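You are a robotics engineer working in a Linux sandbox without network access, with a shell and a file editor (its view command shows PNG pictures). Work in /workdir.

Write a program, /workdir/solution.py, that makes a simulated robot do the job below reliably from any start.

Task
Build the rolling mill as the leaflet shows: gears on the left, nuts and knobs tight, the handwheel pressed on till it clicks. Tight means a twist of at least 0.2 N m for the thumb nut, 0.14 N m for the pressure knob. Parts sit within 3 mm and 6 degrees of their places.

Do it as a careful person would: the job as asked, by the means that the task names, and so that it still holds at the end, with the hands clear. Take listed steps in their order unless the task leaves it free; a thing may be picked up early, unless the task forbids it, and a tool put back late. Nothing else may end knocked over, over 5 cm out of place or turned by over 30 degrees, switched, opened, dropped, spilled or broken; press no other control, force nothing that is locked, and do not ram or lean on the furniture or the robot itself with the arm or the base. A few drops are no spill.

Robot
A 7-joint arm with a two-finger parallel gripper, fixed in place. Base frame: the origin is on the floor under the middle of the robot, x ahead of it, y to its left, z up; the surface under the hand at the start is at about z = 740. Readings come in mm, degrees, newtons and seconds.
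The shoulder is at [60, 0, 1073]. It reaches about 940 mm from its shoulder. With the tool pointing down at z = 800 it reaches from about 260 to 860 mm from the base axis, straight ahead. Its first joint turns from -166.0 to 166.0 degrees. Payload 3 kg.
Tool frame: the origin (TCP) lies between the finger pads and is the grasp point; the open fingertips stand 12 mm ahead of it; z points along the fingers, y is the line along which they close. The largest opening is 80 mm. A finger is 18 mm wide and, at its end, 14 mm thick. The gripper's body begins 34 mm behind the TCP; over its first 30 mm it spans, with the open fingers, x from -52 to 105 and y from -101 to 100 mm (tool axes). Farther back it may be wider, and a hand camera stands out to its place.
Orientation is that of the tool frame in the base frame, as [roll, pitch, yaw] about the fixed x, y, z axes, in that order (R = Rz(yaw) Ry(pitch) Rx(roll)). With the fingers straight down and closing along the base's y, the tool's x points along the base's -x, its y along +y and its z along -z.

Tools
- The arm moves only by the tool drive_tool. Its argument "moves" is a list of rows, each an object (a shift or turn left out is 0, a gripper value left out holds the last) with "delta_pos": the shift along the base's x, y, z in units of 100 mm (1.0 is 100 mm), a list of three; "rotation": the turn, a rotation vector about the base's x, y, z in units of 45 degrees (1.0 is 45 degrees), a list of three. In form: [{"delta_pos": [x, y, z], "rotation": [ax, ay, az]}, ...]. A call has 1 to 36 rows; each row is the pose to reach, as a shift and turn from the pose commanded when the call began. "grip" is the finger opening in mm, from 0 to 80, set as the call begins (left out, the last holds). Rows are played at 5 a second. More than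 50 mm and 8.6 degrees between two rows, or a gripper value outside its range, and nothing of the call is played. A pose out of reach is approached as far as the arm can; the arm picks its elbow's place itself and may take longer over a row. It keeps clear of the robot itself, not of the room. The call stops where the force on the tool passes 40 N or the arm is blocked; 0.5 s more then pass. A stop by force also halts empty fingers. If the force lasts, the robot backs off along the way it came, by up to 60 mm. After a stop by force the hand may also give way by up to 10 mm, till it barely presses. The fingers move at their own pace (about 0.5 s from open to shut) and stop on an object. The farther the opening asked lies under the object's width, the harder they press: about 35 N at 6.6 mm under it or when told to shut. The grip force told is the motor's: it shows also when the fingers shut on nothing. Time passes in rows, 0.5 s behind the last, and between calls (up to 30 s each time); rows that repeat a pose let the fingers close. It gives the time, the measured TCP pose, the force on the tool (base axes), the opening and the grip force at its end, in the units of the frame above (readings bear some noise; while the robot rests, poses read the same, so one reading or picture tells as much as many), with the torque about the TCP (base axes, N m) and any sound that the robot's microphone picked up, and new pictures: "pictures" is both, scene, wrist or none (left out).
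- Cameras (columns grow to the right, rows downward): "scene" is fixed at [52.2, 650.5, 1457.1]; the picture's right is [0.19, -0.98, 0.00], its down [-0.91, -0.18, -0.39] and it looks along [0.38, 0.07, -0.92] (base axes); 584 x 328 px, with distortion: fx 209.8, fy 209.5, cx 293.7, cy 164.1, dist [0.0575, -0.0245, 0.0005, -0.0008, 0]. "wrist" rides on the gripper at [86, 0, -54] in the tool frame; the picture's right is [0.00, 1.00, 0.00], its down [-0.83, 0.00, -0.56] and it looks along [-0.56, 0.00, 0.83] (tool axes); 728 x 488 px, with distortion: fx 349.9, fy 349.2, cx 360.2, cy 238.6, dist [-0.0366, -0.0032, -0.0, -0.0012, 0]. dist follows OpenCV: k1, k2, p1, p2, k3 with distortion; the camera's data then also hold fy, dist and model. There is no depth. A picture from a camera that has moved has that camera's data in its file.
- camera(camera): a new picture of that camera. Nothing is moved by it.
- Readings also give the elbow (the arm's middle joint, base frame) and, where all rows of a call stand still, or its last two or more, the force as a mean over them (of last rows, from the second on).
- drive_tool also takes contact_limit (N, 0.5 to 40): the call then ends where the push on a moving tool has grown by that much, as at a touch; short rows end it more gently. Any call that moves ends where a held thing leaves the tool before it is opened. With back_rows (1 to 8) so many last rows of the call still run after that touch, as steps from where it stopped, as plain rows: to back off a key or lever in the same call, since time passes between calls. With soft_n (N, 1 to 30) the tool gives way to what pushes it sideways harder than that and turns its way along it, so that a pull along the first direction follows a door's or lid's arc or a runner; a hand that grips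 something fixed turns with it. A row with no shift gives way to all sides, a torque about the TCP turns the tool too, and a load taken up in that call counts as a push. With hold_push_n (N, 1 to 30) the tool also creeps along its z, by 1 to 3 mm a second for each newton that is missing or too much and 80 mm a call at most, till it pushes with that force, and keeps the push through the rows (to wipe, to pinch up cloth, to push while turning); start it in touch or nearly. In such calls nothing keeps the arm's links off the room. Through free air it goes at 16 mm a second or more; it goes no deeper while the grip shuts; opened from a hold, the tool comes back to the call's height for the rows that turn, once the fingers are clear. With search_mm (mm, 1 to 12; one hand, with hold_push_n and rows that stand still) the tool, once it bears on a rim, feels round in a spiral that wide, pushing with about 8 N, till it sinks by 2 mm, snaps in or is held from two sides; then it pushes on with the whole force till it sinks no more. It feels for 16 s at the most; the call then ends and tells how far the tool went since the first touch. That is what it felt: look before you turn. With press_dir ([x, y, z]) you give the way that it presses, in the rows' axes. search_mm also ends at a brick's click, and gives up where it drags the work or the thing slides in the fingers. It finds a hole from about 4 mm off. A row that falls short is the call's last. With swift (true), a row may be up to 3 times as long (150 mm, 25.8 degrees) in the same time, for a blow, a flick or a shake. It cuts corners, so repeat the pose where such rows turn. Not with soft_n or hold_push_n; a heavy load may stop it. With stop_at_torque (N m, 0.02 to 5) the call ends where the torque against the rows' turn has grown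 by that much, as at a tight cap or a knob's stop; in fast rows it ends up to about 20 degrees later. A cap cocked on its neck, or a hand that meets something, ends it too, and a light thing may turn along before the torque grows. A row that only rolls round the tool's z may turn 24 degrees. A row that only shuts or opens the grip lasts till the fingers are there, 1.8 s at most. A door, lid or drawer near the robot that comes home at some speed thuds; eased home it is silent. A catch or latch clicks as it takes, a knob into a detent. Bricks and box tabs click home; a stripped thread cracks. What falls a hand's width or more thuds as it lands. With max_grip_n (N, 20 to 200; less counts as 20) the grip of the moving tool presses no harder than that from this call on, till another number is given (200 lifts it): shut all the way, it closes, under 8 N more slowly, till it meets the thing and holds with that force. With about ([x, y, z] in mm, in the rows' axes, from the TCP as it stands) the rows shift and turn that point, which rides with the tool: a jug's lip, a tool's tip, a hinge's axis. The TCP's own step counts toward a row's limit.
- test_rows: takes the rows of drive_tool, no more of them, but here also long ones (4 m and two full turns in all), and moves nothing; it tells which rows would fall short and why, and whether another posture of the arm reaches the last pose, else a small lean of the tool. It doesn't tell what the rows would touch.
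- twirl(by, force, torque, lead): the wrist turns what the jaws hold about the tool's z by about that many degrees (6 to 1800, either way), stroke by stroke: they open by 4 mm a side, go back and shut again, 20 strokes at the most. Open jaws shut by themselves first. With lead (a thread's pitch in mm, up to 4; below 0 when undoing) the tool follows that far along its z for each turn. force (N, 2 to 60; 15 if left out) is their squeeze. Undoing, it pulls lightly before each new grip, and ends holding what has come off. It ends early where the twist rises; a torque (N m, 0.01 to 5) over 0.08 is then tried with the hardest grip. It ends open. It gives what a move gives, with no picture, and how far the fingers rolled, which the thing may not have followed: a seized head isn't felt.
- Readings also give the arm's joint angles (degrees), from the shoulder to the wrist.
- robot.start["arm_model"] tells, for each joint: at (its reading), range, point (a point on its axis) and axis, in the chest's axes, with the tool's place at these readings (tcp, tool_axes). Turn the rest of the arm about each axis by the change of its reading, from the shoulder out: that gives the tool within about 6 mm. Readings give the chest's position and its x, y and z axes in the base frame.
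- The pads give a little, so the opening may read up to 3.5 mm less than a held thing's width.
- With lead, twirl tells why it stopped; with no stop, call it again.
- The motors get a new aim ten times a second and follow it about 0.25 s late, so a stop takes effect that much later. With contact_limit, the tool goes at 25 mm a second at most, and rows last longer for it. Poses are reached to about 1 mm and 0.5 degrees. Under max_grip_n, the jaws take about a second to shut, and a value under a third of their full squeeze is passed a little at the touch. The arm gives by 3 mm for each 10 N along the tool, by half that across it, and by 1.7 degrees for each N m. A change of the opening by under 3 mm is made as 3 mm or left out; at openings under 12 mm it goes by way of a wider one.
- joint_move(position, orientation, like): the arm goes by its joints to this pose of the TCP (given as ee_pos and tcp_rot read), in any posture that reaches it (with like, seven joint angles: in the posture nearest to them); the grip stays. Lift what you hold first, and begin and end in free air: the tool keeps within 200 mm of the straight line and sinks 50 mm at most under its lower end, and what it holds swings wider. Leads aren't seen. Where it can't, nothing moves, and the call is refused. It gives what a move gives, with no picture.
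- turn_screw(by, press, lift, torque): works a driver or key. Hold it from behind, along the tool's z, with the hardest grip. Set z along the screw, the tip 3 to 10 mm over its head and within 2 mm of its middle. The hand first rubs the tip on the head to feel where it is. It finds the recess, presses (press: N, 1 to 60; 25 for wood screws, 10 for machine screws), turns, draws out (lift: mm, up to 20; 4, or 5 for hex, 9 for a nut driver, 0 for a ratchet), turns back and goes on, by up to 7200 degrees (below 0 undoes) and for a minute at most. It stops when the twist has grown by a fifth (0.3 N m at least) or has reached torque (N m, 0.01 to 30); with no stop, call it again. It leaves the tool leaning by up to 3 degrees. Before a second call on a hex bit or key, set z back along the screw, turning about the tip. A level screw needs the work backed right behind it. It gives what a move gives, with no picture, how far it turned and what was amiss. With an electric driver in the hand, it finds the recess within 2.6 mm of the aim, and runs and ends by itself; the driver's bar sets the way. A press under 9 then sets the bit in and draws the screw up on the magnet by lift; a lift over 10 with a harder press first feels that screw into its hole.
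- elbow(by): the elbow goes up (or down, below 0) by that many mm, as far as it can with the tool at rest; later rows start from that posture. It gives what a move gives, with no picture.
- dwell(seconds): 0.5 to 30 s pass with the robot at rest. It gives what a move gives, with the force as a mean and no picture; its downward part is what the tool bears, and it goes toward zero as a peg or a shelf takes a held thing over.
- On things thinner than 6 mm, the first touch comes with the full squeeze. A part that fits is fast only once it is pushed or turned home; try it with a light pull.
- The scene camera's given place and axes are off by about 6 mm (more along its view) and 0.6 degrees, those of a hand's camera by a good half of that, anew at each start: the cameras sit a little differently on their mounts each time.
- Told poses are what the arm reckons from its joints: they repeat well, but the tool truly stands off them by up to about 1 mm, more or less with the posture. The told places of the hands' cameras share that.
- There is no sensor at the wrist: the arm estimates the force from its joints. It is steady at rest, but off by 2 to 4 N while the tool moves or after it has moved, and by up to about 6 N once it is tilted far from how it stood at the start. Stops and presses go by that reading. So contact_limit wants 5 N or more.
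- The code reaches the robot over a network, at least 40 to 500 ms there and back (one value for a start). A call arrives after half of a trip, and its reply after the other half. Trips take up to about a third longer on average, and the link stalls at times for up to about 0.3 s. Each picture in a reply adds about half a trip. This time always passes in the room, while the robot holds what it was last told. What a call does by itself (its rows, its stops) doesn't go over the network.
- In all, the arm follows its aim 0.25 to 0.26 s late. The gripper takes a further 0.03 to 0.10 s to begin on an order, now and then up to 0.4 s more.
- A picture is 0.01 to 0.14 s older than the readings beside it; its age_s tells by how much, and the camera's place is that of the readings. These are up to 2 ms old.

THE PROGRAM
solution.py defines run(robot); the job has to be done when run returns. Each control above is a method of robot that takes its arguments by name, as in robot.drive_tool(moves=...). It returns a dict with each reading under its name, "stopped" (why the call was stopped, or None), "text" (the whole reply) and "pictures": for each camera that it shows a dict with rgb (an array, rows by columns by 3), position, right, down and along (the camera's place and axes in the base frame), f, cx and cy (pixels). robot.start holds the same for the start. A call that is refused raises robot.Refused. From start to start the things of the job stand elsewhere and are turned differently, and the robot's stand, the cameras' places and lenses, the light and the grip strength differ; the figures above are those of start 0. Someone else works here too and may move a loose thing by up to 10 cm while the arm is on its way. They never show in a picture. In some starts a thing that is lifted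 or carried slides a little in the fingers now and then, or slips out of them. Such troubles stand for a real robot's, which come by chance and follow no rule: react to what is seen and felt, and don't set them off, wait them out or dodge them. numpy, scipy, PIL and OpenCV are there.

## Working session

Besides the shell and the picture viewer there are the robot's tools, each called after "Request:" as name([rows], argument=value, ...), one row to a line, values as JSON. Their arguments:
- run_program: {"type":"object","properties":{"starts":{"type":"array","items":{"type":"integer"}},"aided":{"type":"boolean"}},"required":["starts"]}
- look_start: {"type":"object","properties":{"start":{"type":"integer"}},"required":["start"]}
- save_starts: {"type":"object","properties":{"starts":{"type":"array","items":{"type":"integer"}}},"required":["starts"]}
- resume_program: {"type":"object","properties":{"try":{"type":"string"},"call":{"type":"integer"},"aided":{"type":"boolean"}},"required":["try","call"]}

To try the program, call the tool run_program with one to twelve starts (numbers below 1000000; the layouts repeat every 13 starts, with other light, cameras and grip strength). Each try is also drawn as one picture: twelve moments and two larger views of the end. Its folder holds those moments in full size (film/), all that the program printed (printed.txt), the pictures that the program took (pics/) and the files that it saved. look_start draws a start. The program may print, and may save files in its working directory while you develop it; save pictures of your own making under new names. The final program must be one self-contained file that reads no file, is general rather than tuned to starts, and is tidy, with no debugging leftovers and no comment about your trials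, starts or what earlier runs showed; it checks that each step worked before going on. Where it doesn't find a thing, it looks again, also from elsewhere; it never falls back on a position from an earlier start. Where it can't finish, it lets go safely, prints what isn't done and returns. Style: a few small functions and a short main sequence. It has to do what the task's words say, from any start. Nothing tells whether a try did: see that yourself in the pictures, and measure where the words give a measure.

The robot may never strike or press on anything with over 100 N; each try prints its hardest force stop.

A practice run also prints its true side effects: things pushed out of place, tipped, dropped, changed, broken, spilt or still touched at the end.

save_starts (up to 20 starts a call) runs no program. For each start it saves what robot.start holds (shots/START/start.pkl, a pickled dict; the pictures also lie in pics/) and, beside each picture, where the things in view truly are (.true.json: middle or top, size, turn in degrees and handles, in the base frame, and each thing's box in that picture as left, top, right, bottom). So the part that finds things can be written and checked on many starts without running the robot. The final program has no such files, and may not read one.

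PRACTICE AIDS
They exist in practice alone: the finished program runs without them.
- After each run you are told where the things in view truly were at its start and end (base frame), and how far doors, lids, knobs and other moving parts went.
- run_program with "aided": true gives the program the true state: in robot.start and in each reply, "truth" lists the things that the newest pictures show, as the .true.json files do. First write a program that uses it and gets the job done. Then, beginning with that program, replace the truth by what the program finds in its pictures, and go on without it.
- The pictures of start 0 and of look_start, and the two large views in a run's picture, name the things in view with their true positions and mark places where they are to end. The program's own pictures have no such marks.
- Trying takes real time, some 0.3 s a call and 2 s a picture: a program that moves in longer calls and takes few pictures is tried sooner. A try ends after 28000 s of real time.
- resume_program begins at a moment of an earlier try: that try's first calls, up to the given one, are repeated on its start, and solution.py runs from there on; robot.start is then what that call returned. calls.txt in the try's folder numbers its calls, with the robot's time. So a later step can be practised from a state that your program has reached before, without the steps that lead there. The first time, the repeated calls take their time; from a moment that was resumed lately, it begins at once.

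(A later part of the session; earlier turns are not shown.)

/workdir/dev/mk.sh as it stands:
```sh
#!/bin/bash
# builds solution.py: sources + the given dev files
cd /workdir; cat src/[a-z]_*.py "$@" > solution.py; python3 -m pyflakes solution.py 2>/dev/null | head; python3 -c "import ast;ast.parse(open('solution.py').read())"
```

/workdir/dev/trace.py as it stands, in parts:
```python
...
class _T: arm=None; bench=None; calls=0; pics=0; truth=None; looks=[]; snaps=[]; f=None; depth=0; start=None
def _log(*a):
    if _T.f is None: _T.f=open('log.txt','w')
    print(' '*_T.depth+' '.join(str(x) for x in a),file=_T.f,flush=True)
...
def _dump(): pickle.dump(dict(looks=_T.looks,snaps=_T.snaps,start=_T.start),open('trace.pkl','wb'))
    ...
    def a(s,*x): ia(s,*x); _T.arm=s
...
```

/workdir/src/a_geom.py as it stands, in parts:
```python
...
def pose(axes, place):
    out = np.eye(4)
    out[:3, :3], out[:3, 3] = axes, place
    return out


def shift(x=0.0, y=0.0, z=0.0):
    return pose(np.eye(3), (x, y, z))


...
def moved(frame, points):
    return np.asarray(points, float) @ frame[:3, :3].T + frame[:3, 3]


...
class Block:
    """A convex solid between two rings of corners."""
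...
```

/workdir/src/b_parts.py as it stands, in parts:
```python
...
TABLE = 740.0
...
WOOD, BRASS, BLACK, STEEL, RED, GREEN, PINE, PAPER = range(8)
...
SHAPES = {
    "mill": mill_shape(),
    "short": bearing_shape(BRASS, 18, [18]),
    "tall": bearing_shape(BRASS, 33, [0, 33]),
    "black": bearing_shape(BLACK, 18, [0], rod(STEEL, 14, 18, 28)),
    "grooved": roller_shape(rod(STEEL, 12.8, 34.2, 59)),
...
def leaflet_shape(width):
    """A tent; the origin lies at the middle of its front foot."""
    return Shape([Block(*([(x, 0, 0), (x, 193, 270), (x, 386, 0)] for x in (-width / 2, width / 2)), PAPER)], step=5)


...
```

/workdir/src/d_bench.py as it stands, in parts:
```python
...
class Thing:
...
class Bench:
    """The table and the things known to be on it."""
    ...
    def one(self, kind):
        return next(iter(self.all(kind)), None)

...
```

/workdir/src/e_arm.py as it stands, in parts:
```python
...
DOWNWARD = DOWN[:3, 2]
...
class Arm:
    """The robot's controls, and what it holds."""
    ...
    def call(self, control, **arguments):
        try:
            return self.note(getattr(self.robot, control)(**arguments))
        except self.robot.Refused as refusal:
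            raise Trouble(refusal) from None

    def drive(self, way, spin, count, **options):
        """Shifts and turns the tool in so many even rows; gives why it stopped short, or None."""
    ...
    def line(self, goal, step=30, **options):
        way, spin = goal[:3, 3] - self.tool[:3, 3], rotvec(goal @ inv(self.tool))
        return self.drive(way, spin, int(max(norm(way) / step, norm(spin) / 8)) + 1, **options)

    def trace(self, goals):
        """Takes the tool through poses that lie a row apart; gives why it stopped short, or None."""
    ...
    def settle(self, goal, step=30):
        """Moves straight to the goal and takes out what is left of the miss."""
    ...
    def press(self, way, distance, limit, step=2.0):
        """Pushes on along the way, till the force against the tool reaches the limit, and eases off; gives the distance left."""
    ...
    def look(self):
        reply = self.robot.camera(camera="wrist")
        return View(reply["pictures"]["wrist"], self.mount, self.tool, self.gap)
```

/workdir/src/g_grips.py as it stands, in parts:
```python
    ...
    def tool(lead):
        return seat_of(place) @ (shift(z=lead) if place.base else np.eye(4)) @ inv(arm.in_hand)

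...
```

```bash
cd /workdir; for s in 28 29; do echo == $s; awk '/STEP 11 at/,0' runs/027_start$s/log.txt | grep -v '^ *\. ' | grep -E 'STEP|check_hold t|insert [TF]|high|!|take [wt]|< locate|< plan' | cut -c1-160 | head -34; done
```

```text
== 28
> mount knob [ 47.5   0.  156.5] STEP 11 at call 711
 < locate knob[290.9  -2.3  29.9] r0 err[-0.3  0.6 -0.1] tilt 0/0 cpu2.7
 > take w32.2 open 52.2 skew 0 cost 0
 < take tcp in part [-0.8  0.  -4.8] pivot 0.0 err[ 0.2 -0.4 30.2] tilt 0/0 cpu0.3
  < check_hold tcp in part [-0.7  0.   2.9] pivot 0.0 err[ 0.5 -0.1 -1.1] tilt 0/0 p0.91 e0.48 mill refit [-0.   0.1] 0.4 cpu0.1
 < insert False left [-1.5  1.  24.3] cpu0.5
  < check_hold tcp in part [-0.7  0.   2.9] pivot 0.0 err[ 0.3  0.4 -1. ] tilt 0/0 p0.93 e0.49 mill refit [0.3 0.3] 0.4 cpu0.1
 < insert False left [-1.3  0.7 25.2] cpu0.7
  < check_hold tcp in part [-0.7  0.   2.9] pivot 0.0 err[ 0.4 -0.4 -0.7] tilt 0/1 p0.93 e0.45 mill refit [0.2 0.4] 0.4 cpu0.1
 < insert False left [-0.9  0.  24.8] cpu0.7
   < check_hold tcp in part [-0.7  0.   2.9] pivot 0.0 err[-0.5 -0.  -1.6] tilt 0/3 p0.59 e0.42 mill refit [ 0. -0.] 0.0 cpu0.1
 < locate knob[293.8  68.2  29.9] r0 err[-0.3  0.4 -0.1] tilt 0/0 cpu1.8
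 > take w32.2 open 52.2 skew 0 cost 0
 < take tcp in part [-0.4  0.  -5.2] pivot 0.1 err[ 0.6 -0.2 29.9] tilt 0/0 cpu0.3
  < check_hold tcp in part [-0.4  0.  -5.2] pivot 0.1 err[-0.2  0.1  0.4] tilt 0/1 p0.93 e0.25 mill refit [0.1 0.1] 0.4 cpu0.1
 < insert False left [ 0.3 -0.1 25.9] cpu0.5
  < check_hold tcp in part [-0.4  0.  -5.2] pivot 0.1 err[ 0.5 -0.4  0.3] tilt 0/1 p0.93 e0.24 mill refit [-0.   0.1] 0.4 cpu0.1
 < insert True left [-2.4 -1.3  9.4] cpu0.3
  < feel_top high 1.6 cpu0.1
> mount knob [-47.5  -0.  156.5] STEP 12 at call 891
 < locate knob[369.6 -14.5  11.8] r1 err[-0.1  0.4 -0.2] tilt 72/72 cpu1.9
 < plan_move to [293.   67.7  55.5] holder cpu0.2
 > take w32.2 open 52.2 skew 0 cost 32
 < take tcp in part [ 1.3  0.  -6.5] pivot 36.0 err[ 0.2  0.3 29.5] tilt 72/72 cpu0.2
  < check_hold tcp in part [ 1.3  0.  -6.5] pivot 36.0 err[-0.8  0.5  0.7] tilt 0/0 p0.93 e0.29 mill refit [-0.5 -0.5] 0.6 cpu0.1
 ! set_down the pressure knob did not go into the screw holder
   < check_hold tcp in part [ 1.3  0.  -6.5] pivot 36.0 err[-0.7  0.5  1.4] tilt 0/1 p0.92 e0.25 mill refit [ 0.5 -0.5] 0.8 cpu0.1
  ! set_down the pressure knob did not go into the screw holder
 ! recover the pressure knob did not go into the screw holder
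   < check_hold tcp in part [ 1.3  0.  -6.5] pivot 36.0 err[-1.1 -0.5  0.5] tilt 0/1 p0.88 e0.23 mill refit [-0.7 -0.3] 0.6 cpu0.1
  ! set_down the pressure knob did not go into the screw holder
 ! recover the pressure knob did not go into the screw holder
   < check_hold tcp in part [ 1.3  0.  -6.5] pivot 36.0 err[-1.1 -0.5  0.7] tilt 0/1 p0.93 e0.25 mill refit [-0.2 -0.8] 0.8 cpu0.1
  ! set_down the pressure knob did not go into the screw holder
== 29
> mount knob [ 47.5   0.  156.5] STEP 11 at call 690
 < locate knob[299.7 148.3  29.9] r0 err[-0.5  0.4 -0.1] tilt 0/0 cpu2.5
 > take w32.2 open 52.2 skew 0 cost 0
 < take tcp in part [ 0.1 -0.  -4.3] pivot 0.2 err[-0.6 -0.6 29.3] tilt 0/0 cpu0.2
  < check_hold tcp in part [ 0.1 -0.  -4.3] pivot 0.2 err[-1.   0.   0.4] tilt 0/1 p0.91 e0.37 mill refit [-0.2  0.3] 0.3 cpu0.1
 < insert False left [ 0.1 -0.4 25.4] cpu0.5
  < check_hold tcp in part [ 0.1 -0.  -4.3] pivot 0.2 err[-0.6  0.5  0.5] tilt 0/1 p0.91 e0.42 mill refit [-0.2  0.3] 0.3 cpu0.1
 < insert False left [-1.   0.2 25.6] cpu0.3
  < check_hold tcp in part [ 0.1 -0.  -4.3] pivot 0.2 err[-1.3  0.1  0. ] tilt 0/1 p0.90 e0.35 mill refit [-0.1  0.2] 0.3 cpu0.1
 < insert False left [ 0.2  0.2 26. ] cpu0.3
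   < check_hold tcp in part [ 0.1 -0.  -4.3] pivot 0.2 err[-2.  -0.6  0. ] tilt 0/3 p0.59 e0.32 mill refit [0. 0.] 0.0 cpu0.1
 < locate knob[301.  149.5  29.9] r0 err[-0.6  0.2 -0.1] tilt 0/0 cpu1.6
 > take w32.2 open 52.2 skew 0 cost 0
 < take tcp in part [ 0.7 -0.  -5.3] pivot 0.3 err[-0.6 -0.2 30.3] tilt 0/0 cpu0.2
  < check_hold tcp in part [ 0.7 -0.  -5.3] pivot 0.3 err[-0.6 -0.8  0.4] tilt 0/0 p0.92 e0.18 mill refit [-0.2  0.4] 0.3 cpu0.1
 < insert True left [ 0.9 -0.   9.1] cpu0.4
  < feel_top high 1.0 cpu0.1
> mount knob [-47.5  -0.  156.5] STEP 12 at call 833
 < locate knob[377.9 -17.4  11.8] r1 err[ 0.   0.2 -0.2] tilt 72/72 cpu2.1
 < plan_move to [298.9 148.3  55.5] holder cpu0.2
 > take w32.2 open 52.2 skew 0 cost 32
 < take tcp in part [-0.2  0.  -5.8] pivot 36.1 err[ 0.3  0.5 29.9] tilt 72/72 cpu0.3
  < check_hold tcp in part [-0.2  0.  -5.8] pivot 36.1 err[-1.6  0.3 -0. ] tilt 0/1 p0.92 e0.42 mill refit [1.1 0.7] 0.4 cpu0.2
 ! set_down the screw holder is no longer where it was
   < check_hold tcp in part [-0.2  0.  -5.8] pivot 36.1 err[-1.3  0.4 -1. ] tilt 0/1 p0.89 e0.55 mill refit [0.1 0.2] 0.3 cpu0.2
  ! set_down the pressure knob did not go into the screw holder
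 ! recover the pressure knob did not go into the screw holder
   < check_hold tcp in part [-0.2  0.  -5.8] pivot 36.1 err[-1.4 -0.7 -0.8] tilt 0/0 p0.81 e0.41 mill refit [-0.3  0.2] 0.3 cpu0.2
  ! set_down the pressure knob did not go into the screw holder
 ! recover the pressure knob did not go into the screw holder
   < check_hold tcp in part [-0.2  0.  -5.8] pivot 36.1 err[-0.9  0.4 -0.8] tilt 0/0 p0.92 e0.58 mill refit [0.8 0.4] 0.4 cpu0.2
  ! set_down the pressure knob did not go into the screw holder
 ! recover the pressure knob did not go into the screw holder
   < check_hold tcp in part [-0.2  0.  -5.8] pivot 36.1 err[-1.2 -0.2 -0.7] tilt 0/1 p0.86 e0.49 mill refit [-0.   0.3] 0.3 cpu0.2
```

```bash
cd /workdir; awk '/STEP 11 at/,/STEP 12 at/' runs/027_start29/log.txt | awk '/> insert/{n++} n==1||n==4' | cut -c1-200 | sed 's/the force on the tool changed by as much.*/CONTACT/' | head -62; awk '/STEP 12 at/,0' runs/027_start29/log.txt | awk '/> set_down/{n++} n==2' | cut -c1-170| sed 's/the force on the tool changed by as much.*/CONTACT/' | head -16
```

```text
 > insert 
  . 709 1334s d5  [299.9 147.1 200. ] t0 F [ 0.5 -0.6 -2.7] g 32.4 q40,41,2,77,-2,62,-45  
  . 710 1339s d21  [ 57.3   9.3 200.4] t0 F [ 1.4 -1.3 -2.5] g 32.4 q34,26,32,108,-18,51,-157  
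  . 711 1340s d2  [ 46.9  -0.3 199.7] t0 F [ 0.9 -1.  -1.4] g 32.4 q33,26,34,109,-18,51,-164  
  . 712 1341s d2  [ 47.4  -0.1 180.7] t0 F [ 0.1 -0.5 -1.5] g 32.4 q34,28,34,109,-19,49,-163  
  . 713 pic 84
  > check_hold 
  < check_hold tcp in part [ 0.1 -0.  -4.3] pivot 0.2 err[-1.   0.   0.4] tilt 0/1 p0.91 e0.37 mill refit [-0.2  0.3] 0.3 cpu0.1
  . 714 1342s d3  [ 47.9   0.6 167.9] t0 F [ 1.1 -0.5 -0.8] g 32.4 q34,29,33,110,-21,48,-162  
  . 715 1344s d2  [ 47.2  -0.2 167.9] t1 F [ 0.9 -0.7 -1.1] g 32.4 q34,29,33,110,-21,48,-162  
  . 716 1345s d11 {'contact_limit': 7.0} [ 47.   -0.1 165.1] t1 F [ 1.  -0.4  0.8] g 32.4 q34,29,33,110,-21,48,-162  stopped in row 5: CONTACT
  . 717 1346s d9 {'contact_limit': 5.1} [ 47.   -0.1 165.1] t1 F [ 1.5 -0.5 -0.1] g 32.4 q34,29,33,109,-21,48,-161  stopped in row 3: CONTACT
  . 718 1348s d3  [ 47.9   0.3 177.6] t1 F [ 0.4 -0.7 -2. ] g 32.4 q34,28,34,109,-20,49,-162  
 < insert False left [ 0.1 -0.4 25.4] cpu0.5
 > insert 
  . 758 1414s d5  [301.3 147.8 199.9] t0 F [ 0.8 -0.7 -2. ] g 32.4 q39,41,3,77,-2,62,-46  
  . 759 1419s d21  [ 47.8   1.2 200. ] t0 F [ 1.3 -1.3 -1.7] g 32.4 q32,26,35,109,-19,51,-163  
  . 760 1420s d2  [ 46.2   0.9 179.7] t0 F [ 1.5  0.2 -3. ] g 32.4 q33,28,34,109,-20,49,-162  
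  . 761 pic 91
  > check_hold 
  < check_hold tcp in part [ 0.7 -0.  -5.3] pivot 0.3 err[-0.6 -0.8  0.4] tilt 0/0 p0.92 e0.18 mill refit [-0.2  0.4] 0.3 cpu0.1
  . 762 1421s d3  [ 47.8   0.8 166.8] t0 F [ 1.   0.2 -1.4] g 32.4 q33,29,34,110,-21,48,-162  
  . 763 1423s d11 {'contact_limit': 7.0} [ 46.7   0.9 161.2] t0 F [ 0.7  2.5 -1.5] g 32.4 q34,30,34,110,-22,47,-162  stopped in row 5: CONTACT
  . 764 1424s d8 {'contact_limit': 7.1} [ 46.6   1.  161.2] t0 F [ 0.7  2.2 -0.6] g 32.4 q33,30,34,110,-22,47,-162  stopped in row 4: CONTACT
  . 765 1428s d16 {'stop_at_torque': 0.25} [ 46.7   0.5 160.3] t0 F [ 0.2  3.1 -2.3] g 32.4 q72,25,-7,110,4,44,78  
  . 766 1430s d6 {'contact_limit': 7.0} [ 46.7   0.5 160.3] t0 F [ 0.6  4.6 -2.9] g 32.4 q72,25,-7,111,4,44,78  stopped in row 5: CONTACT
 < insert True left [ 0.9 -0.   9.1] cpu0.4
 . 767 1431s d3 {'grip': 41.4} [ 47.5   0.2 160.2] t0 F [ 0.4 -0.6 -2.2] g 41.3 q71,25,-7,111,4,44,78  
 > tighten 
  . 768 1433s d3 {'grip': 42.0} [ 47.5   0.2 160.1] t0 F [ 0.4 -0.4 -2.1] g 41.3 q71,25,-7,111,4,44,78  
  . 769 1436s d12  [ 47.6  -0.2 160.6] t0 F [ 0.7 -0.7 -1.6] g 41.3 q32,30,36,110,-23,47,-158  
  . 770 1437s d3  [ 47.2  -0.3 154.4] t0 F [ 0.9 -1.7 -1.6] g 41.3 q32,31,35,110,-24,46,-157  
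  . 771 1439s d3 {'grip': 0.0} [ 46.8  -0.5 154.3] t0 F [-1.  -0.4 -1.5] g 32.9 q32,31,35,110,-24,46,-157  
  . 772 1442s d15 {'stop_at_torque': 0.25} [ 48.    1.3 153.4] t0 F [ 5.1 11.1 -1.7] g 32.9 q71,26,-6,111,4,44,77  
  . 773 1444s d3 {'grip': 42.0} [ 48.1   1.4 153.4] t0 F [-0.2 -1.2 -1. ] g 41.9 q71,26,-6,110,4,44,77  
  . 774 1447s d12  [ 48.8  -0.6 153.2] t0 F [ 0.6  0.1 -1.2] g 41.9 q30,31,37,110,-25,47,-157  
  . 775 1448s d2  [ 47.6   0.4 154.9] t0 F [ 0.1 -0.7 -1.5] g 41.9 q31,31,36,110,-25,47,-156  
  . 776 1449s d2  [ 47.2  -0.3 154. ] t0 F [-0.1  0.2 -0.9] g 41.9 q31,31,37,110,-25,47,-157  
  . 777 1451s d3 {'grip': 0.0} [ 47.   -0.3 154. ] t0 F [-0.4  0.5 -1.5] g 32.7 q31,31,37,110,-25,47,-157  
  . 778 1457s d15 {'stop_at_torque': 0.25} [ 47.6   1.3 152.7] t0 F [ 2.8  6.3 -1.2] g 32.7 q70,26,-5,111,4,43,77  
  . 779 1459s d3 {'grip': 42.0} [ 47.5   1.4 152.7] t0 F [ 1.6 -1.2 -0.9] g 41.6 q70,26,-5,111,4,43,77  
  . 780 1462s d12  [ 48.6   0.  152.9] t0 F [-0.6 -0.9 -2. ] g 41.6 q29,32,39,110,-27,47,-156  
  . 781 1463s d2  [ 47.   -0.4 155.1] t0 F [ 0.  -2.2 -1.8] g 41.6 q29,32,39,110,-26,48,-156  
  . 782 1464s d2  [ 47.6   0.4 154.6] t0 F [ 0.4 -0.9 -1.6] g 41.6 q29,32,39,110,-27,47,-156  
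  . 783 1466s d3 {'grip': 0.0} [ 46.8   0.2 154.6] t0 F [-1.5  0.7 -1.4] g 32.4 q29,32,39,110,-27,47,-156  
  . 784 1470s d15 {'stop_at_torque': 0.25} [ 47.4   0.9 153.6] t0 F [ 4.8 10.2 -1.3] g 32.4 q69,26,-5,111,3,43,76  
  . 785 1471s d3 {'grip': 42.0} [ 47.3   1.  153.6] t0 F [ 0.4 -1.1 -1.6] g 42.4 q69,26,-5,111,3,43,76  
  . 786 1474s d12  [ 48.3  -1.2 153.9] t1 F [ 0.7 -0.6 -1.8] g 42.4 q28,32,39,110,-27,47,-156  
  . 787 1476s d2  [ 47.1  -0.6 153.9] t0 F [ 0.1 -1.  -1.3] g 42.4 q29,32,39,110,-27,48,-156  
  . 788 1477s d2  [ 48.3   0.4 154.9] t0 F [ 0.6 -1.3 -1. ] g 42.4 q28,32,39,109,-27,48,-156  
  . 789 1478s d3 {'grip': 0.0} [ 46.9   0.1 155. ] t0 F [-1.8  1.2 -1.8] g 32.4 q29,32,39,109,-27,48,-156  
  . 790 1482s d15 {'stop_at_torque': 0.25} [ 47.5   1.2 153.9] t0 F [ 1.6  6.3 -1.4] g 32.4 q69,26,-5,111,3,44,75  
  . 791 1484s d3 {'grip': 42.0} [ 47.5   1.2 153.9] t0 F [ 0.1 -0.1 -1.6] g 42.4 q69,26,-5,110,3,44,75  
  . 792 1487s d12  [ 48.4  -0.6 153.3] t1 F [ 0.2 -0.1 -1.5] g 42.4 q28,32,39,110,-27,47,-156  
  . 793 1488s d2  [ 47.4  -0.2 155. ] t0 F [ 0.7 -0.7 -1.3] g 42.4 q29,32,39,110,-27,48,-155  
  . 794 1489s d2  [ 47.4  -0.1 155.1] t0 F [ 0.8 -0.9 -1. ] g 42.4 q29,32,39,110,-27,48,-155  
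  . 795 1490s d3 {'grip': 0.0} [ 46.8  -0.2 155.2] t0 F [-2.8 -1.7  1.9] g 32.4 q28,32,39,109,-27,48,-156  
  . 796 1495s d15 {'stop_at_torque': 0.25} [ 47.2   1.1 153.6] t0 F [-0.1  6.3 -1. ] g 32.4 q69,26,-4,111,3,43,76  
  . 797 1497s d3 {'grip': 42.0} [ 47.2   1.1 153.6] t0 F [ 0.1 -1.1 -0.8] g 42.4 q69,26,-4,111,3,43,76  
  . 798 1500s d12  [ 48.8   0.1 153.4] t0 F [ 0.2 -0.3 -1.6] g 42.4 q28,32,39,110,-27,47,-155  
  . 799 1501s d2  [ 47.3  -0.1 154.4] t0 F [ 0.8 -1.7 -1.1] g 42.4 q28,32,39,110,-27,48,-156  
  . 800 1503s d3 {'grip': 0.0} [ 46.9  -0.2 154.5] t0 F [-0.5 -0.7 -0.3] g 32.4 q28,32,39,110,-27,48,-156  
  > set_down 
   . 858 1604s d2  [301.2 147.6  76.8] t36 F [ 0.   0.4 -0.3] g 32.4 q10,63,37,73,4,57,-103  
   . 859 pic 96
   > check_hold 
   < check_hold tcp in part [-0.2  0.  -5.8] pivot 36.1 err[-1.3  0.4 -1. ] tilt 0/1 p0.89 e0.55 mill refit [0.1 0.2] 0.3 cpu0.2
   . 860 1605s d3  [302.3 148.6  64.8] t36 F [-0.2 -0.9 -1.1] g 32.4 q10,65,36,72,4,56,-103  
   . 861 1606s d2  [301.8 147.8  65.2] t36 F [ 0.4 -0.7 -1.1] g 32.4 q10,64,36,73,4,56,-103  
   . 862 1608s d10 {'contact_limit': 7.0} [302.  148.1  61. ] t36 F [-0.3 -0.9  0.8] g 32.4 q10,65,36,72,4,56,-103  stopped in row 5: the force on the tool changed by as 
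   . 863 1609s d8 {'contact_limit': 5.1} [302.1 148.   61. ] t36 F [-0.5 -1.1  0.4] g 32.4 q10,65,36,72,4,56,-103  stopped in row 3: the force on the tool changed by as m
  ! set_down the pressure knob did not go into the screw holder
 ! recover the pressure knob did not go into the screw holder
 > recover 
  . 864 1611s d4  [302.3 147.4 101.2] t36 F [ 0.7 -0.5 -1.3] g 32.4 q9,61,37,74,4,58,-102  
```

```bash
cd /workdir; cat > dev/x1.py <<'E'
def setup(robot,run_,step):
    D=pickle.load(open(f'/workdir/runs/{run_}/trace.pkl','rb')); S=D['snaps'][step]
    for k in ('arm_model','chest axes','chest position'): robot.start.setdefault(k,D['start'][k])
    arm,bench=Arm(robot),Bench(); arm.mount=S['mount']; bench.table=Block(S['table'],S['table']+(0,0,2000),WOOD); _T.arm,_T.bench=arm,bench; _T.start=D['start']
    bench.things=[Thing(k,fr,SHAPES[k] if k!='leaflet' else leaflet_shape(2*h[0]),lo) for k,fr,lo,h in S['things']]
    return arm,bench,bench.one('mill').frame
def at(arm,M,*p): return pose(arm.R0,moved(M,p))
def run(robot):
    if robot.start['finger_gap']>30:
        arm,bench,M=setup(robot,'027_start29',11); arm.R0=arm.tool[:3,:3]
        for n,(dx,dy,mm,push) in enumerate([(0,0,3,8),(1.5,0,3,8),(0,2,3,8),(-1.5,-1.5,4,8),(2.5,-1,4,8),(0,2,4,5),(2,0,4,12),(0,0,4,8)]):
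            _log('TRIAL',dx,dy,mm,push)
            if n: arm.line(at(arm,M,47.5+dx,dy,170),10); arm.settle(at(arm,M,47.5+dx,dy,168))
            arm.press(DOWNWARD,12,7)
            arm.call('drive_tool',moves=[{}]*3,hold_push_n=push,search_mm=mm,press_dir=[0,0,-1]); _log('   TEXT',arm.reply['text'][:420].replace('\n',' | '))
            arm.line(shift(z=10)@arm.tool,5)
    else:
        arm,bench,M=setup(robot,'027_start30',0); arm.R0=arm.tool[:3,:3]
        for mode in ('plain','soft'):
          for dx,dy in [(0,-.6),(0,0.6),(0,-1.8),(0,1.8),(-1.2,0),(1.2,0),(-1,-1.5),(0,3)]:
            _log('TRIAL',mode,dx,dy); arm.settle(at(arm,M,47.5+dx,dy+.6,122.5))
            o=dict(soft_n=4) if mode=='soft' else {}
            try: arm.drive(DOWNWARD*24,np.zeros(3),12,contact_limit=26.,**o)
            except Trouble as e: _log(e)
            arm.line(shift(z=14)@arm.tool,4); arm.line(at(arm,M,47.5,0.6,126),4)
          arm.look(); _log([ (t['centre'],t['tilt']) for t in _T.truth if t['name']=='short bearing'])
    _dump()
E
dev/mk.sh dev/trace.py dev/x1.py; sed -n '58,59p' runs/027_start30/calls.txt; sed -n '715,716p' runs/027_start29/calls.txt
```

```text
58 113.9 s drive_tool
59 117.1 s drive_tool
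715 1343.5 s drive_tool
716 1345.2 s drive_tool
```

Request:
resume_program(try="027_start30", call=58, aided=true)

```text
start 30: the program ran to its end; ended at 242 s after 81 calls; force stops 0; side effects: mill low is still touched; picture: runs/028_start30/film.png
truly, at the start (base frame, mm): short bearing middle [145.0, 645.0, 749.0], turned -139.0 degrees; tall bearing middle [60.0, 630.0, 756.0], turned 72.0 degrees; black bearing middle [469.0, 662.0, 754.0], turned 144.0 degrees; short bearing middle [682.0, 378.0, 749.0], turned -136.0 degrees; tall bearing middle [372.0, 444.0, 756.0], turned -179.0 degrees; black bearing middle [394.0, 275.0, 754.0], turned -6.0 degrees; grooved roller middle [172.0, 747.0, 764.0], turned 55.0 degrees; plain roller middle [220.0, 804.0, 764.0], turned -122.0 degrees; mill bridge middle [542.0, 558.0, 756.0], turned -42.0 degrees; thumb nut middle [196.0, 596.0, 747.0], turned 5.0 degrees; pressure knob middle [612.0, 468.0, 752.0], turned 55.0 degrees; thumb nut middle [234.0, 637.0, 747.0], turned -136.0 degrees; pressure knob middle [579.0, 367.0, 770.0], turned -16.0 degrees; red handwheel middle [441.0, 397.0, 758.0], turned -43.0 degrees; screw holder middle [569.0, 333.0, 748.0], turned -16.0 degrees
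truly, at the end (base frame, mm): short bearing middle [399.0, 565.0, 864.0], turned 135.0 degrees; tall bearing middle [60.0, 630.0, 756.0], turned 72.0 degrees; black bearing middle [469.0, 662.0, 754.0], turned 144.0 degrees; short bearing middle [682.0, 378.0, 749.0], turned -136.0 degrees; tall bearing middle [372.0, 444.0, 756.0], turned -179.0 degrees; black bearing middle [394.0, 275.0, 754.0], turned -6.0 degrees; grooved roller middle [172.0, 747.0, 764.0], turned 55.0 degrees; plain roller middle [220.0, 804.0, 764.0], turned -122.0 degrees; mill bridge middle [542.0, 558.0, 756.0], turned -42.0 degrees; thumb nut middle [196.0, 596.0, 747.0], turned 5.0 degrees; pressure knob middle [612.0, 468.0, 752.0], turned 55.0 degrees; thumb nut middle [234.0, 637.0, 747.0], turned -136.0 degrees; pressure knob middle [579.0, 367.0, 770.0], turned -16.0 degrees; red handwheel middle [441.0, 397.0, 758.0], turned -43.0 degrees; leaflet middle [630.0, 728.0, 873.0], turned -43.0 degrees; screw holder middle [569.0, 333.0, 748.0], turned -16.0 degrees
```

```bash
cd /workdir; grep -E 'TRIAL|contact|array' runs/028_start30/log.txt | sed 's/the force on the tool changed by as much.*/CONTACT/; s/ q[-0-9,]* / /' | cut -c1-150
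```

```text
TRIAL plain 0 -0.6
. 3 118s d13 {'contact_limit': 26.0} [ 46.8  -0.6 115.8] t0 F [ 0.  -0.4 -0.2] g 24.8  stopped in row 10: CONTACT
TRIAL plain 0 0.6
. 8 126s d13 {'contact_limit': 26.0} [ 47.4   1.7 114.6] t0 F [-2.5 -0.7  1.8] g 24.8  stopped in row 11: CONTACT
TRIAL plain 0 -1.8
. 13 133s d13 {'contact_limit': 26.0} [ 46.8  -1.4 108.6] t0 F [-2.6 -5.8 21.9] g 24.8  
TRIAL plain 0 1.8
. 18 142s d13 {'contact_limit': 26.0} [ 46.5   1.2 101.4] t0 F [-6.1 -2.8  6.8] g 24.8  
TRIAL plain -1.2 0
. 23 150s d13 {'contact_limit': 26.0} [ 46.3   3.6 103.6] t0 F [3.1 3.4 8.6] g 24.8  
TRIAL plain 1.2 0
. 28 158s d13 {'contact_limit': 26.0} [ 49.3   3.1 102.8] t0 F [2.8 4.4 6.7] g 24.8  
TRIAL plain -1 -1.5
. 33 166s d13 {'contact_limit': 26.0} [46.8 -0.6 99.5] t0 F [2.8 2.4 0.8] g 24.8  
TRIAL plain 0 3
. 38 174s d13 {'contact_limit': 26.0} [ 47.8   3.  103.3] t0 F [-5.2 -5.3  9.4] g 24.8  
TRIAL soft 0 -0.6
. 44 183s d13 {'contact_limit': 26.0} [ 47.5   0.2 100.2] t1 F [-2.4 -1.5  4.3] g 24.8  
TRIAL soft 0 0.6
. 49 191s d13 {'contact_limit': 26.0} [ 47.3   1.5 101.4] t0 F [-2.2 -1.6  4.6] g 24.8  
TRIAL soft 0 -1.8
. 54 199s d13 {'contact_limit': 26.0} [47.5 -0.3 99.4] t1 F [2.  1.7 1.5] g 24.8  
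TRIAL soft 0 1.8
. 58 206s d13 {'contact_limit': 26.0} [ 47.9   1.8 101.9] t0 F [-3.  -1.3  3.9] g 24.8  
TRIAL soft -1.2 0
. 63 214s d13 {'contact_limit': 26.0} [46.2  0.4 99.9] t1 F [-1.4 -0.1  2. ] g 24.8  
TRIAL soft 1.2 0
. 68 222s d13 {'contact_limit': 26.0} [48.   0.5 99.9] t1 F [-1.6  0.5  1.9] g 24.8  
TRIAL soft -1 -1.5
. 73 230s d13 {'contact_limit': 26.0} [47.1 -0.3 99.1] t1 F [-0.8  0.2  0.5] g 24.8  
TRIAL soft 0 3
. 78 239s d13 {'contact_limit': 26.0} [ 48.3   2.  101.5] t1 F [ 3.7  2.2 -2.3] g 24.8  
```

Request:
resume_program(try="027_start29", call=715, aided=true)

```text
start 29: the program ran to its end; ended at 1484 s after 52 calls; force stops 1, the hardest at 41 N; side effects: mill screw is still touched; picture: runs/029_start29/film.png
truly, at the start (base frame, mm): short bearing middle [153.0, 596.0, 749.0], turned -169.0 degrees; tall bearing middle [28.0, 700.0, 756.0], turned 53.0 degrees; black bearing middle [83.0, 630.0, 754.0], turned 126.0 degrees; short bearing middle [638.0, 559.0, 749.0], turned -154.0 degrees; tall bearing middle [439.0, 308.0, 756.0], turned 69.0 degrees; black bearing middle [521.0, 497.0, 754.0], turned 97.0 degrees; grooved roller middle [101.0, 765.0, 764.0], turned 26.0 degrees; plain roller middle [171.0, 791.0, 764.0], turned -151.0 degrees; mill bridge middle [470.0, 556.0, 756.0], turned 41.0 degrees; thumb nut middle [108.0, 477.0, 747.0], turned -84.0 degrees; pressure knob middle [548.0, 318.0, 752.0], turned -54.0 degrees; thumb nut middle [203.0, 572.0, 747.0], turned -138.0 degrees; pressure knob middle [610.0, 490.0, 770.0], turned -49.0 degrees; red handwheel middle [347.0, 402.0, 758.0], turned -30.0 degrees; roller rest middle [136.0, 778.0, 746.0], turned -61.0 degrees
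truly, at the end (base frame, mm): short bearing middle [327.0, 564.0, 775.0], turned -45.0 degrees; tall bearing middle [327.0, 564.0, 801.0], turned -45.0 degrees; short bearing middle [260.0, 631.0, 775.0], turned 135.0 degrees; tall bearing middle [260.0, 632.0, 800.0], turned -45.0 degrees; grooved roller middle [289.0, 602.0, 784.0], turned 44.0 degrees; plain roller middle [297.0, 594.0, 817.0], turned 44.0 degrees; mill bridge middle [294.0, 598.0, 862.0], turned 135.0 degrees; thumb nut middle [241.0, 612.0, 865.0], turned 27.0 degrees; pressure knob middle [548.0, 318.0, 752.0], turned -54.0 degrees; thumb nut middle [346.0, 583.0, 865.0], turned -126.0 degrees; pressure knob middle [328.0, 565.0, 890.0], turned 104.0 degrees; red handwheel middle [347.0, 402.0, 758.0], turned -30.0 degrees; leaflet middle [504.0, 786.0, 873.0], turned -46.0 degrees; screw holder middle [584.0, 467.0, 748.0], turned -49.0 degrees; roller rest middle [136.0, 778.0, 746.0], turned -60.0 degrees
```

```bash
cd /workdir; grep -E 'TRIAL|search|TEXT|contact' runs/029_start29/log.txt | sed 's/the force on the tool changed by as much.*/CONTACT/; s/ q[-0-9,]* / /' | cut -c1-330 | head -50
```

```text
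TRIAL 0 0 3 8
. 1 1345s d8 {'contact_limit': 7.0} [ 46.9  -0.1 165.2] t1 F [ 1.2 -0.6  1.1] g 32.4  stopped in row 5: CONTACT
. 2 1346s d6 {'contact_limit': 5.0} [ 46.9  -0.1 165.2] t1 F [ 1.6 -0.6  0.3] g 32.4  stopped in row 3: CONTACT
. 3 1355s d3 {'hold_push_n': 8, 'search_mm': 3} [ 46.3   2.  162.1] t1 F [0.  0.  0.3] g 32.4  stopped in row 3: it sank and bears again, or is held from two sides; 
   TEXT time_s: 1355.0 | ee_pos: [327.2, 566.1, 902.1] | tcp_rot: [180.0, 0.7, 60.0] | contact_force: [0.0, 0.0, 0.3] | mean force: [-0.03, -0.94, 6.81] | torque: [0.08, 0.08, -0.06] | finger_gap: 32.4 | finger_force: 35.0 | joint angles: [34.0, 30.0, 33.3, 108.7, -21.4, 48.3, -161.5] | elbow: [214.8, 159.0, 1311.9] | joints all
TRIAL 1.5 0 3 8
. 8 1361s d8 {'contact_limit': 7.0} [ 48.9   0.1 165.4] t1 F [0.6 0.1 0.3] g 32.4  stopped in row 5: CONTACT
. 9 1363s d6 {'contact_limit': 5.1} [ 48.9   0.1 165.4] t1 F [0.2 0.2 1.2] g 32.4  stopped in row 3: CONTACT
. 10 1376s d3 {'hold_push_n': 8, 'search_mm': 3} [ 46.4   1.4 162.7] t0 F [ 0.7 -0.3 -1.9] g 32.4  stopped in row 3: it sank and bears again, or is held from two sides; 
   TEXT time_s: 1376.3 | ee_pos: [326.9, 565.6, 902.7] | tcp_rot: [179.8, 0.2, 59.1] | contact_force: [0.7, -0.3, -1.9] | mean force: [-0.09, -0.42, 6.26] | torque: [0.1, -0.07, 0.01] | finger_gap: 32.4 | finger_force: 35.0 | joint angles: [33.3, 29.8, 34.0, 109.3, -22.2, 47.7, -160.1] | elbow: [216.0, 156.9, 1313.1] | joints al
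TRIAL 0 2 3 8
. 15 1383s d8 {'contact_limit': 7.0} [ 47.1   1.9 165.2] t1 F [ 0.5 -0.9 -1.1] g 32.4  stopped in row 5: CONTACT
. 16 1384s d6 {'contact_limit': 6.2} [ 46.9   1.8 165. ] t1 F [ 0.6 -0.6 -1.7] g 32.4  stopped in row 3: CONTACT
. 17 1388s d3 {'hold_push_n': 8, 'search_mm': 3} [ 46.4   1.6 162.7] t0 F [ 1.2 -0.4 -1.1] g 32.4  stopped in row 3: it sank and bears again, or is held from two sides; 
   TEXT time_s: 1387.8 | ee_pos: [327.0, 565.8, 902.7] | tcp_rot: [179.6, 0.2, 59.6] | contact_force: [1.2, -0.4, -1.1] | mean force: [0.17, -2.71, 6.05] | torque: [0.15, 0.02, -0.01] | finger_gap: 32.4 | finger_force: 35.3 | joint angles: [33.1, 30.0, 34.3, 109.1, -22.7, 48.0, -160.2] | elbow: [216.0, 156.9, 1313.1] | joints al
TRIAL -1.5 -1.5 4 8
. 21 1393s d8 {'contact_limit': 7.0} [ 46.2  -1.8 165.9] t0 F [ 0.4  0.2 -0.9] g 32.4  stopped in row 4: CONTACT
. 22 1394s d6 {'contact_limit': 6.0} [ 46.3  -1.7 165.9] t0 F [ 1.  -0.2 -1.2] g 32.4  stopped in row 3: CONTACT
. 23 1403s d3 {'hold_push_n': 8, 'search_mm': 4} [ 46.4   1.4 163.2] t0 F [ 1.6 -0.1 -0.6] g 32.4  stopped in row 3: it sank and bears again, or is held from two sides; 
   TEXT time_s: 1403.0 | ee_pos: [326.9, 565.6, 903.2] | tcp_rot: [-180.0, 0.3, 59.8] | contact_force: [1.6, -0.1, -0.6] | mean force: [0.57, -1.39, 6.39] | torque: [0.22, 0.0, -0.02] | finger_gap: 32.4 | finger_force: 34.6 | joint angles: [32.3, 30.2, 35.1, 109.1, -22.9, 48.1, -160.4] | elbow: [218.1, 156.0, 1312.0] | joints al
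TRIAL 2.5 -1 4 8
. 28 1409s d8 {'contact_limit': 7.0} [ 50.1  -1.4 166.4] t1 F [ 0.5 -0.4  0.3] g 32.4  stopped in row 4: CONTACT
. 29 1410s d7 {'contact_limit': 5.0} [ 50.1  -1.4 166.4] t1 F [ 0.5 -0.4  0.8] g 32.4  stopped in row 3: CONTACT
. 30 1424s d3 {'hold_push_n': 8, 'search_mm': 4} [ 46.1   2.1 163.3] t1 F [-0.5 -0.5 -0.8] g 32.4  stopped in row 3: it sank and bears again, or is held from two sides; 
   TEXT time_s: 1424.2 | ee_pos: [327.1, 566.3, 903.3] | tcp_rot: [179.6, 0.8, 59.3] | contact_force: [-0.5, -0.5, -0.8] | mean force: [-0.12, -0.9, 6.11] | torque: [0.16, -0.1, 0.01] | finger_gap: 32.4 | finger_force: 34.9 | joint angles: [32.1, 30.7, 35.6, 108.4, -23.6, 49.2, -159.5] | elbow: [220.1, 157.0, 1310.1] | joints al
TRIAL 0 2 4 5
. 35 1430s d8 {'contact_limit': 7.0} [ 47.8   2.3 166.8] t0 F [ 1.1 -0.4 -1.1] g 32.4  stopped in row 5: CONTACT
. 36 1432s d6 {'contact_limit': 6.7} [ 47.9   2.4 166.8] t0 F [ 1.7  0.2 -0.2] g 32.4  stopped in row 3: CONTACT
. 37 1438s d3 {'hold_push_n': 5, 'search_mm': 4} [ 46.3   1.8 163.6] t0 F [ 0.2 -0.3 -1.1] g 32.4  stopped in row 3: it sank and bears again, or is held from two sides; 
   TEXT time_s: 1437.9 | ee_pos: [327.1, 566.0, 903.6] | tcp_rot: [179.6, -0.1, 59.4] | contact_force: [0.2, -0.3, -1.1] | mean force: [0.33, -0.71, 2.74] | torque: [0.21, -0.13, -0.03] | finger_gap: 32.4 | finger_force: 34.6 | joint angles: [31.6, 30.4, 36.0, 109.2, -24.1, 48.0, -159.1] | elbow: [220.1, 154.8, 1312.1] | joints 
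TRIAL 2 0 4 12
. 42 1444s d8 {'contact_limit': 7.0} [ 49.5  -0.1 166.8] t0 F [ 1.3 -0.9 -1.1] g 32.4  stopped in row 4: CONTACT
. 43 1445s d7 {'contact_limit': 6.0} [ 49.4   0.  166.8] t0 F [ 0.8 -0.6 -1.6] g 32.4  stopped in row 3: CONTACT
. 44 1461s d3 {'hold_push_n': 12, 'search_mm': 4} [ 46.2   1.9 163.6] t0 F [ 1.7  0.4 -0.6] g 32.4  stopped in row 3: it sank and bears again, or is held from two sides; 
   TEXT time_s: 1461.0 | ee_pos: [327.1, 566.1, 903.6] | tcp_rot: [-180.0, 0.1, 59.1] | contact_force: [1.7, 0.4, -0.6] | mean force: [-0.21, -0.44, 6.2] | torque: [0.08, -0.02, 0.0] | finger_gap: 32.4 | finger_force: 34.6 | joint angles: [30.6, 30.7, 37.0, 109.1, -24.3, 48.2, -158.9] | elbow: [222.9, 153.9, 1311.0] | joints all
TRIAL 0 0 4 8
. 49 1467s d8 {'contact_limit': 7.0} [ 47.6   0.3 166.9] t0 F [ 0.5 -0.4 -2.1] g 32.4  stopped in row 4: CONTACT
. 50 1468s d7 {'contact_limit': 7.4} [ 47.5   0.5 166.8] t0 F [ 1.  -0.9 -0.5] g 32.4  stopped in row 4: CONTACT
. 51 1483s d3 {'hold_push_n': 8, 'search_mm': 4} [ 46.2   2.3 163.6] t1 F [ 0.1  0.2 -2.1] g 32.4  stopped in row 3: it sank and bears again, or is held from two sides; 
   TEXT time_s: 1482.8 | ee_pos: [327.4, 566.4, 903.6] | tcp_rot: [179.7, 0.7, 59.4] | contact_force: [0.1, 0.2, -2.1] | mean force: [-0.3, -0.81, 5.74] | torque: [0.16, -0.12, 0.03] | finger_gap: 32.4 | finger_force: 34.5 | joint angles: [30.3, 31.3, 37.6, 108.4, -24.9, 49.5, -158.8] | elbow: [224.9, 155.0, 1309.1] | joints all
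```

```bash
cd /workdir; sed -n '1,34p' runs/028_start30/log.txt | sed 's/the force on the tool changed by as much.*/CONTACT/; s/ q[-0-9,]* / /' | cut -c1-130; tail -3 runs/028_start30/log.txt | cut -c1-200; python3 - <<'E'
import pickle,cv2,glob
fs=sorted(glob.glob('/workdir/runs/028_start30/pics/*_wrist.png'),key=lambda s:int(s.split('/')[-1].split('_')[0])); print(fs)
import numpy as np
cv2.imwrite('/workdir/dev/a.png',np.hstack([cv2.resize(cv2.imread(f)[180:488,200:520][::-1,::-1],None,fx=1.6,fy=1.6) for f in fs[-3:]]))
E
```

```text
TRIAL plain 0 -0.6
. 1 115s d2  [ 47.2   0.4 122.6] t0 F [ 1.5  0.7 -0.8] g 24.8  
. 2 116s d2  [ 47.   -0.8 122.4] t0 F [ 1.3  0.4 -0.4] g 24.8  
. 3 118s d13 {'contact_limit': 26.0} [ 46.8  -0.6 115.8] t0 F [ 0.  -0.4 -0.2] g 24.8  stopped in row 10: CONTACT
. 4 120s d5  [ 47.8  -0.  130.1] t1 F [-0.6  0.9 -0.7] g 24.8  
. 5 121s d3  [ 47.3   0.7 126.1] t0 F [ 0.2 -0.5 -1. ] g 24.8  
TRIAL plain 0 0.6
. 6 122s d2  [ 47.3   0.9 122.1] t1 F [ 0.  -0.3 -3.2] g 24.8  
. 7 123s d2  [ 47.2   0.8 122.9] t1 F [-0.2 -0.3 -3. ] g 24.8  
. 8 126s d13 {'contact_limit': 26.0} [ 47.4   1.7 114.6] t0 F [-2.5 -0.7  1.8] g 24.8  stopped in row 11: CONTACT
. 9 127s d5  [ 47.9   1.4 128.4] t0 F [-0.7  1.2 -0.3] g 24.8  
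. 10 128s d2  [ 47.8   0.5 125.8] t1 F [ 0.1  1.  -1. ] g 24.8  
TRIAL plain 0 -1.8
. 11 129s d2  [ 47.1  -0.5 122.5] t1 F [ 0.3 -0.5  1.1] g 24.8  
. 12 130s d2  [ 47.1  -1.6 122.5] t1 F [-0.3  0.5  0.1] g 24.8  
. 13 133s d13 {'contact_limit': 26.0} [ 46.8  -1.4 108.6] t0 F [-2.6 -5.8 21.9] g 24.8  
. 14 135s d5  [ 47.3  -1.6 112.5] t1 F [ 0.5 -0.4 -0.6] g 24.8  
. 15 136s d5  [ 48.    0.3 126.4] t1 F [ 0.8  0.7 -1. ] g 24.8  
TRIAL plain 0 1.8
. 16 137s d2  [ 47.3   2.9 122.4] t0 F [ 0.8 -0.3 -0.5] g 24.8  
. 17 138s d2  [ 47.5   1.8 122.2] t1 F [ 1.2 -0.7 -0.5] g 24.8  
. 18 142s d13 {'contact_limit': 26.0} [ 46.5   1.2 101.4] t0 F [-6.1 -2.8  6.8] g 24.8  
. 19 143s d5  [ 47.7   1.9 112.5] t1 F [-1.7  1.9 -0.7] g 24.8  
. 20 145s d5  [ 47.5   1.  125.8] t1 F [0.1 1.2 0.2] g 24.8  
TRIAL plain -1.2 0
. 21 146s d2  [ 46.4  -0.1 122.5] t1 F [-0.3  2.  -0.1] g 24.8  
. 22 147s d2  [ 46.2   1.1 122.5] t1 F [-0.9  1.6 -0.2] g 24.8  
. 23 150s d13 {'contact_limit': 26.0} [ 46.3   3.6 103.6] t0 F [3.1 3.4 8.6] g 24.8  
. 24 151s d5  [ 46.6   0.5 112.6] t1 F [-0.8 -0.5 -1.8] g 24.8  
. 25 153s d5  [ 47.2   1.2 125.9] t1 F [ 0.1  0.1 -1.8] g 24.8  
TRIAL plain 1.2 0
. 26 154s d2  [ 48.    0.7 122.5] t1 F [-0.6 -0.7 -2.2] g 24.8  
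. 27 155s d2  [ 48.9   0.8 122. ] t1 F [-1.5 -0.5 -2.4] g 24.8  
. 28 158s d13 {'contact_limit': 26.0} [ 49.3   3.1 102.8] t0 F [2.8 4.4 6.7] g 24.8  
. 80 242s d4  [ 47.9   1.  126. ] t0 F [-1.3  0.7  0.4] g 24.8 q84,38,-28,101,23,48,-0  
. 81 pic 2
[([399.0, 565.0, 864.0], 54), ([682.0, 378.0, 749.0], 0)]
['/workdir/runs/028_start30/pics/122_wrist.png', '/workdir/runs/028_start30/pics/167_wrist.png']
```

View /workdir/dev/a.png

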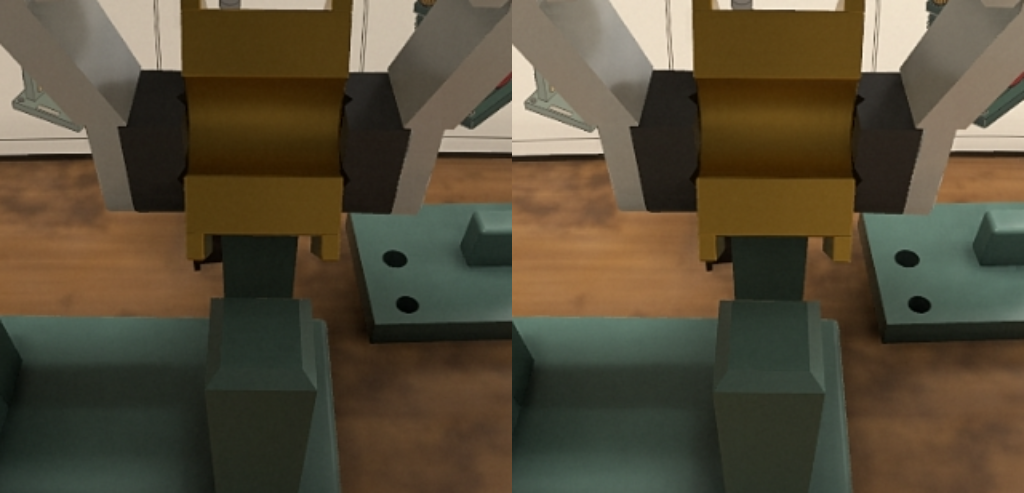

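```bash
cd /workdir; python3 - <<'E'
s=open('dev/x1.py').read()
i=s.index('def run(robot)')
s=s[:i]+'''def run(robot):
    arm,bench,M=setup(robot,'027_start30',0); arm.R0=arm.tool[:3,:3]
    for dx,dy in [(0,-.6),(0,0.6),(0,-2),(0,2),(-1.5,0),(1.5,0),(-1.5,-1.5),(0,0),(0,3.5)]:
        _log('TRIAL',dx,dy); arm.settle(at(arm,M,47.5+dx,dy,122.5))
        left=arm.press(DOWNWARD,12,9)
        if left>1:
            arm.call('drive_tool',moves=[{}]*3,hold_push_n=8,search_mm=3,press_dir=[0,0,-1]); _log('   TEXT',arm.reply['stopped'])
        arm.press(DOWNWARD,arm.tool[2,3]-TABLE-100,24)
        arm.line(shift(z=20)@arm.tool,4); arm.line(at(arm,M,47.5,0.6,126),4)
        arm.look(); _log([ (t['centre'],t['tilt']) for t in _T.truth if t['name']=='short bearing'][0])
    _dump()
'''
open('dev/x1.py','w').write(s)
E
dev/mk.sh dev/trace.py dev/x1.py
```

```text
(no output)
```

Request:
resume_program(try="027_start30", call=58, aided=true)

```text
start 30: the program ran to its end; ended at 302 s after 95 calls; force stops 0; side effects: mill low is still touched; picture: runs/030_start30/film.png
truly, at the start (base frame, mm): short bearing middle [145.0, 645.0, 749.0], turned -139.0 degrees; tall bearing middle [60.0, 630.0, 756.0], turned 72.0 degrees; black bearing middle [469.0, 662.0, 754.0], turned 144.0 degrees; short bearing middle [682.0, 378.0, 749.0], turned -136.0 degrees; tall bearing middle [372.0, 444.0, 756.0], turned -179.0 degrees; black bearing middle [394.0, 275.0, 754.0], turned -6.0 degrees; grooved roller middle [172.0, 747.0, 764.0], turned 55.0 degrees; plain roller middle [220.0, 804.0, 764.0], turned -122.0 degrees; mill bridge middle [542.0, 558.0, 756.0], turned -42.0 degrees; thumb nut middle [196.0, 596.0, 747.0], turned 5.0 degrees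; pressure knob middle [612.0, 468.0, 752.0], turned 55.0 degrees; thumb nut middle [234.0, 637.0, 747.0], turned -136.0 degrees; pressure knob middle [579.0, 367.0, 770.0], turned -16.0 degrees; red handwheel middle [441.0, 397.0, 758.0], turned -43.0 degrees; screw holder middle [569.0, 333.0, 748.0], turned -16.0 degrees
truly, at the end (base frame, mm): short bearing middle [400.0, 566.0, 873.0], turned 135.0 degrees; tall bearing middle [60.0, 630.0, 756.0], turned 72.0 degrees; black bearing middle [469.0, 662.0, 754.0], turned 144.0 degrees; short bearing middle [682.0, 378.0, 749.0], turned -136.0 degrees; tall bearing middle [372.0, 444.0, 756.0], turned -179.0 degrees; black bearing middle [394.0, 275.0, 754.0], turned -6.0 degrees; grooved roller middle [172.0, 747.0, 764.0], turned 55.0 degrees; plain roller middle [220.0, 804.0, 764.0], turned -122.0 degrees; mill bridge middle [542.0, 558.0, 756.0], turned -42.0 degrees; thumb nut middle [196.0, 596.0, 747.0], turned 5.0 degrees; pressure knob middle [612.0, 468.0, 752.0], turned 55.0 degrees; thumb nut middle [234.0, 637.0, 747.0], turned -136.0 degrees; pressure knob middle [579.0, 367.0, 770.0], turned -16.0 degrees; red handwheel middle [441.0, 397.0, 758.0], turned -43.0 degrees; leaflet middle [630.0, 728.0, 873.0], turned -43.0 degrees; screw holder middle [569.0, 333.0, 748.0], turned -16.0 degrees
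```

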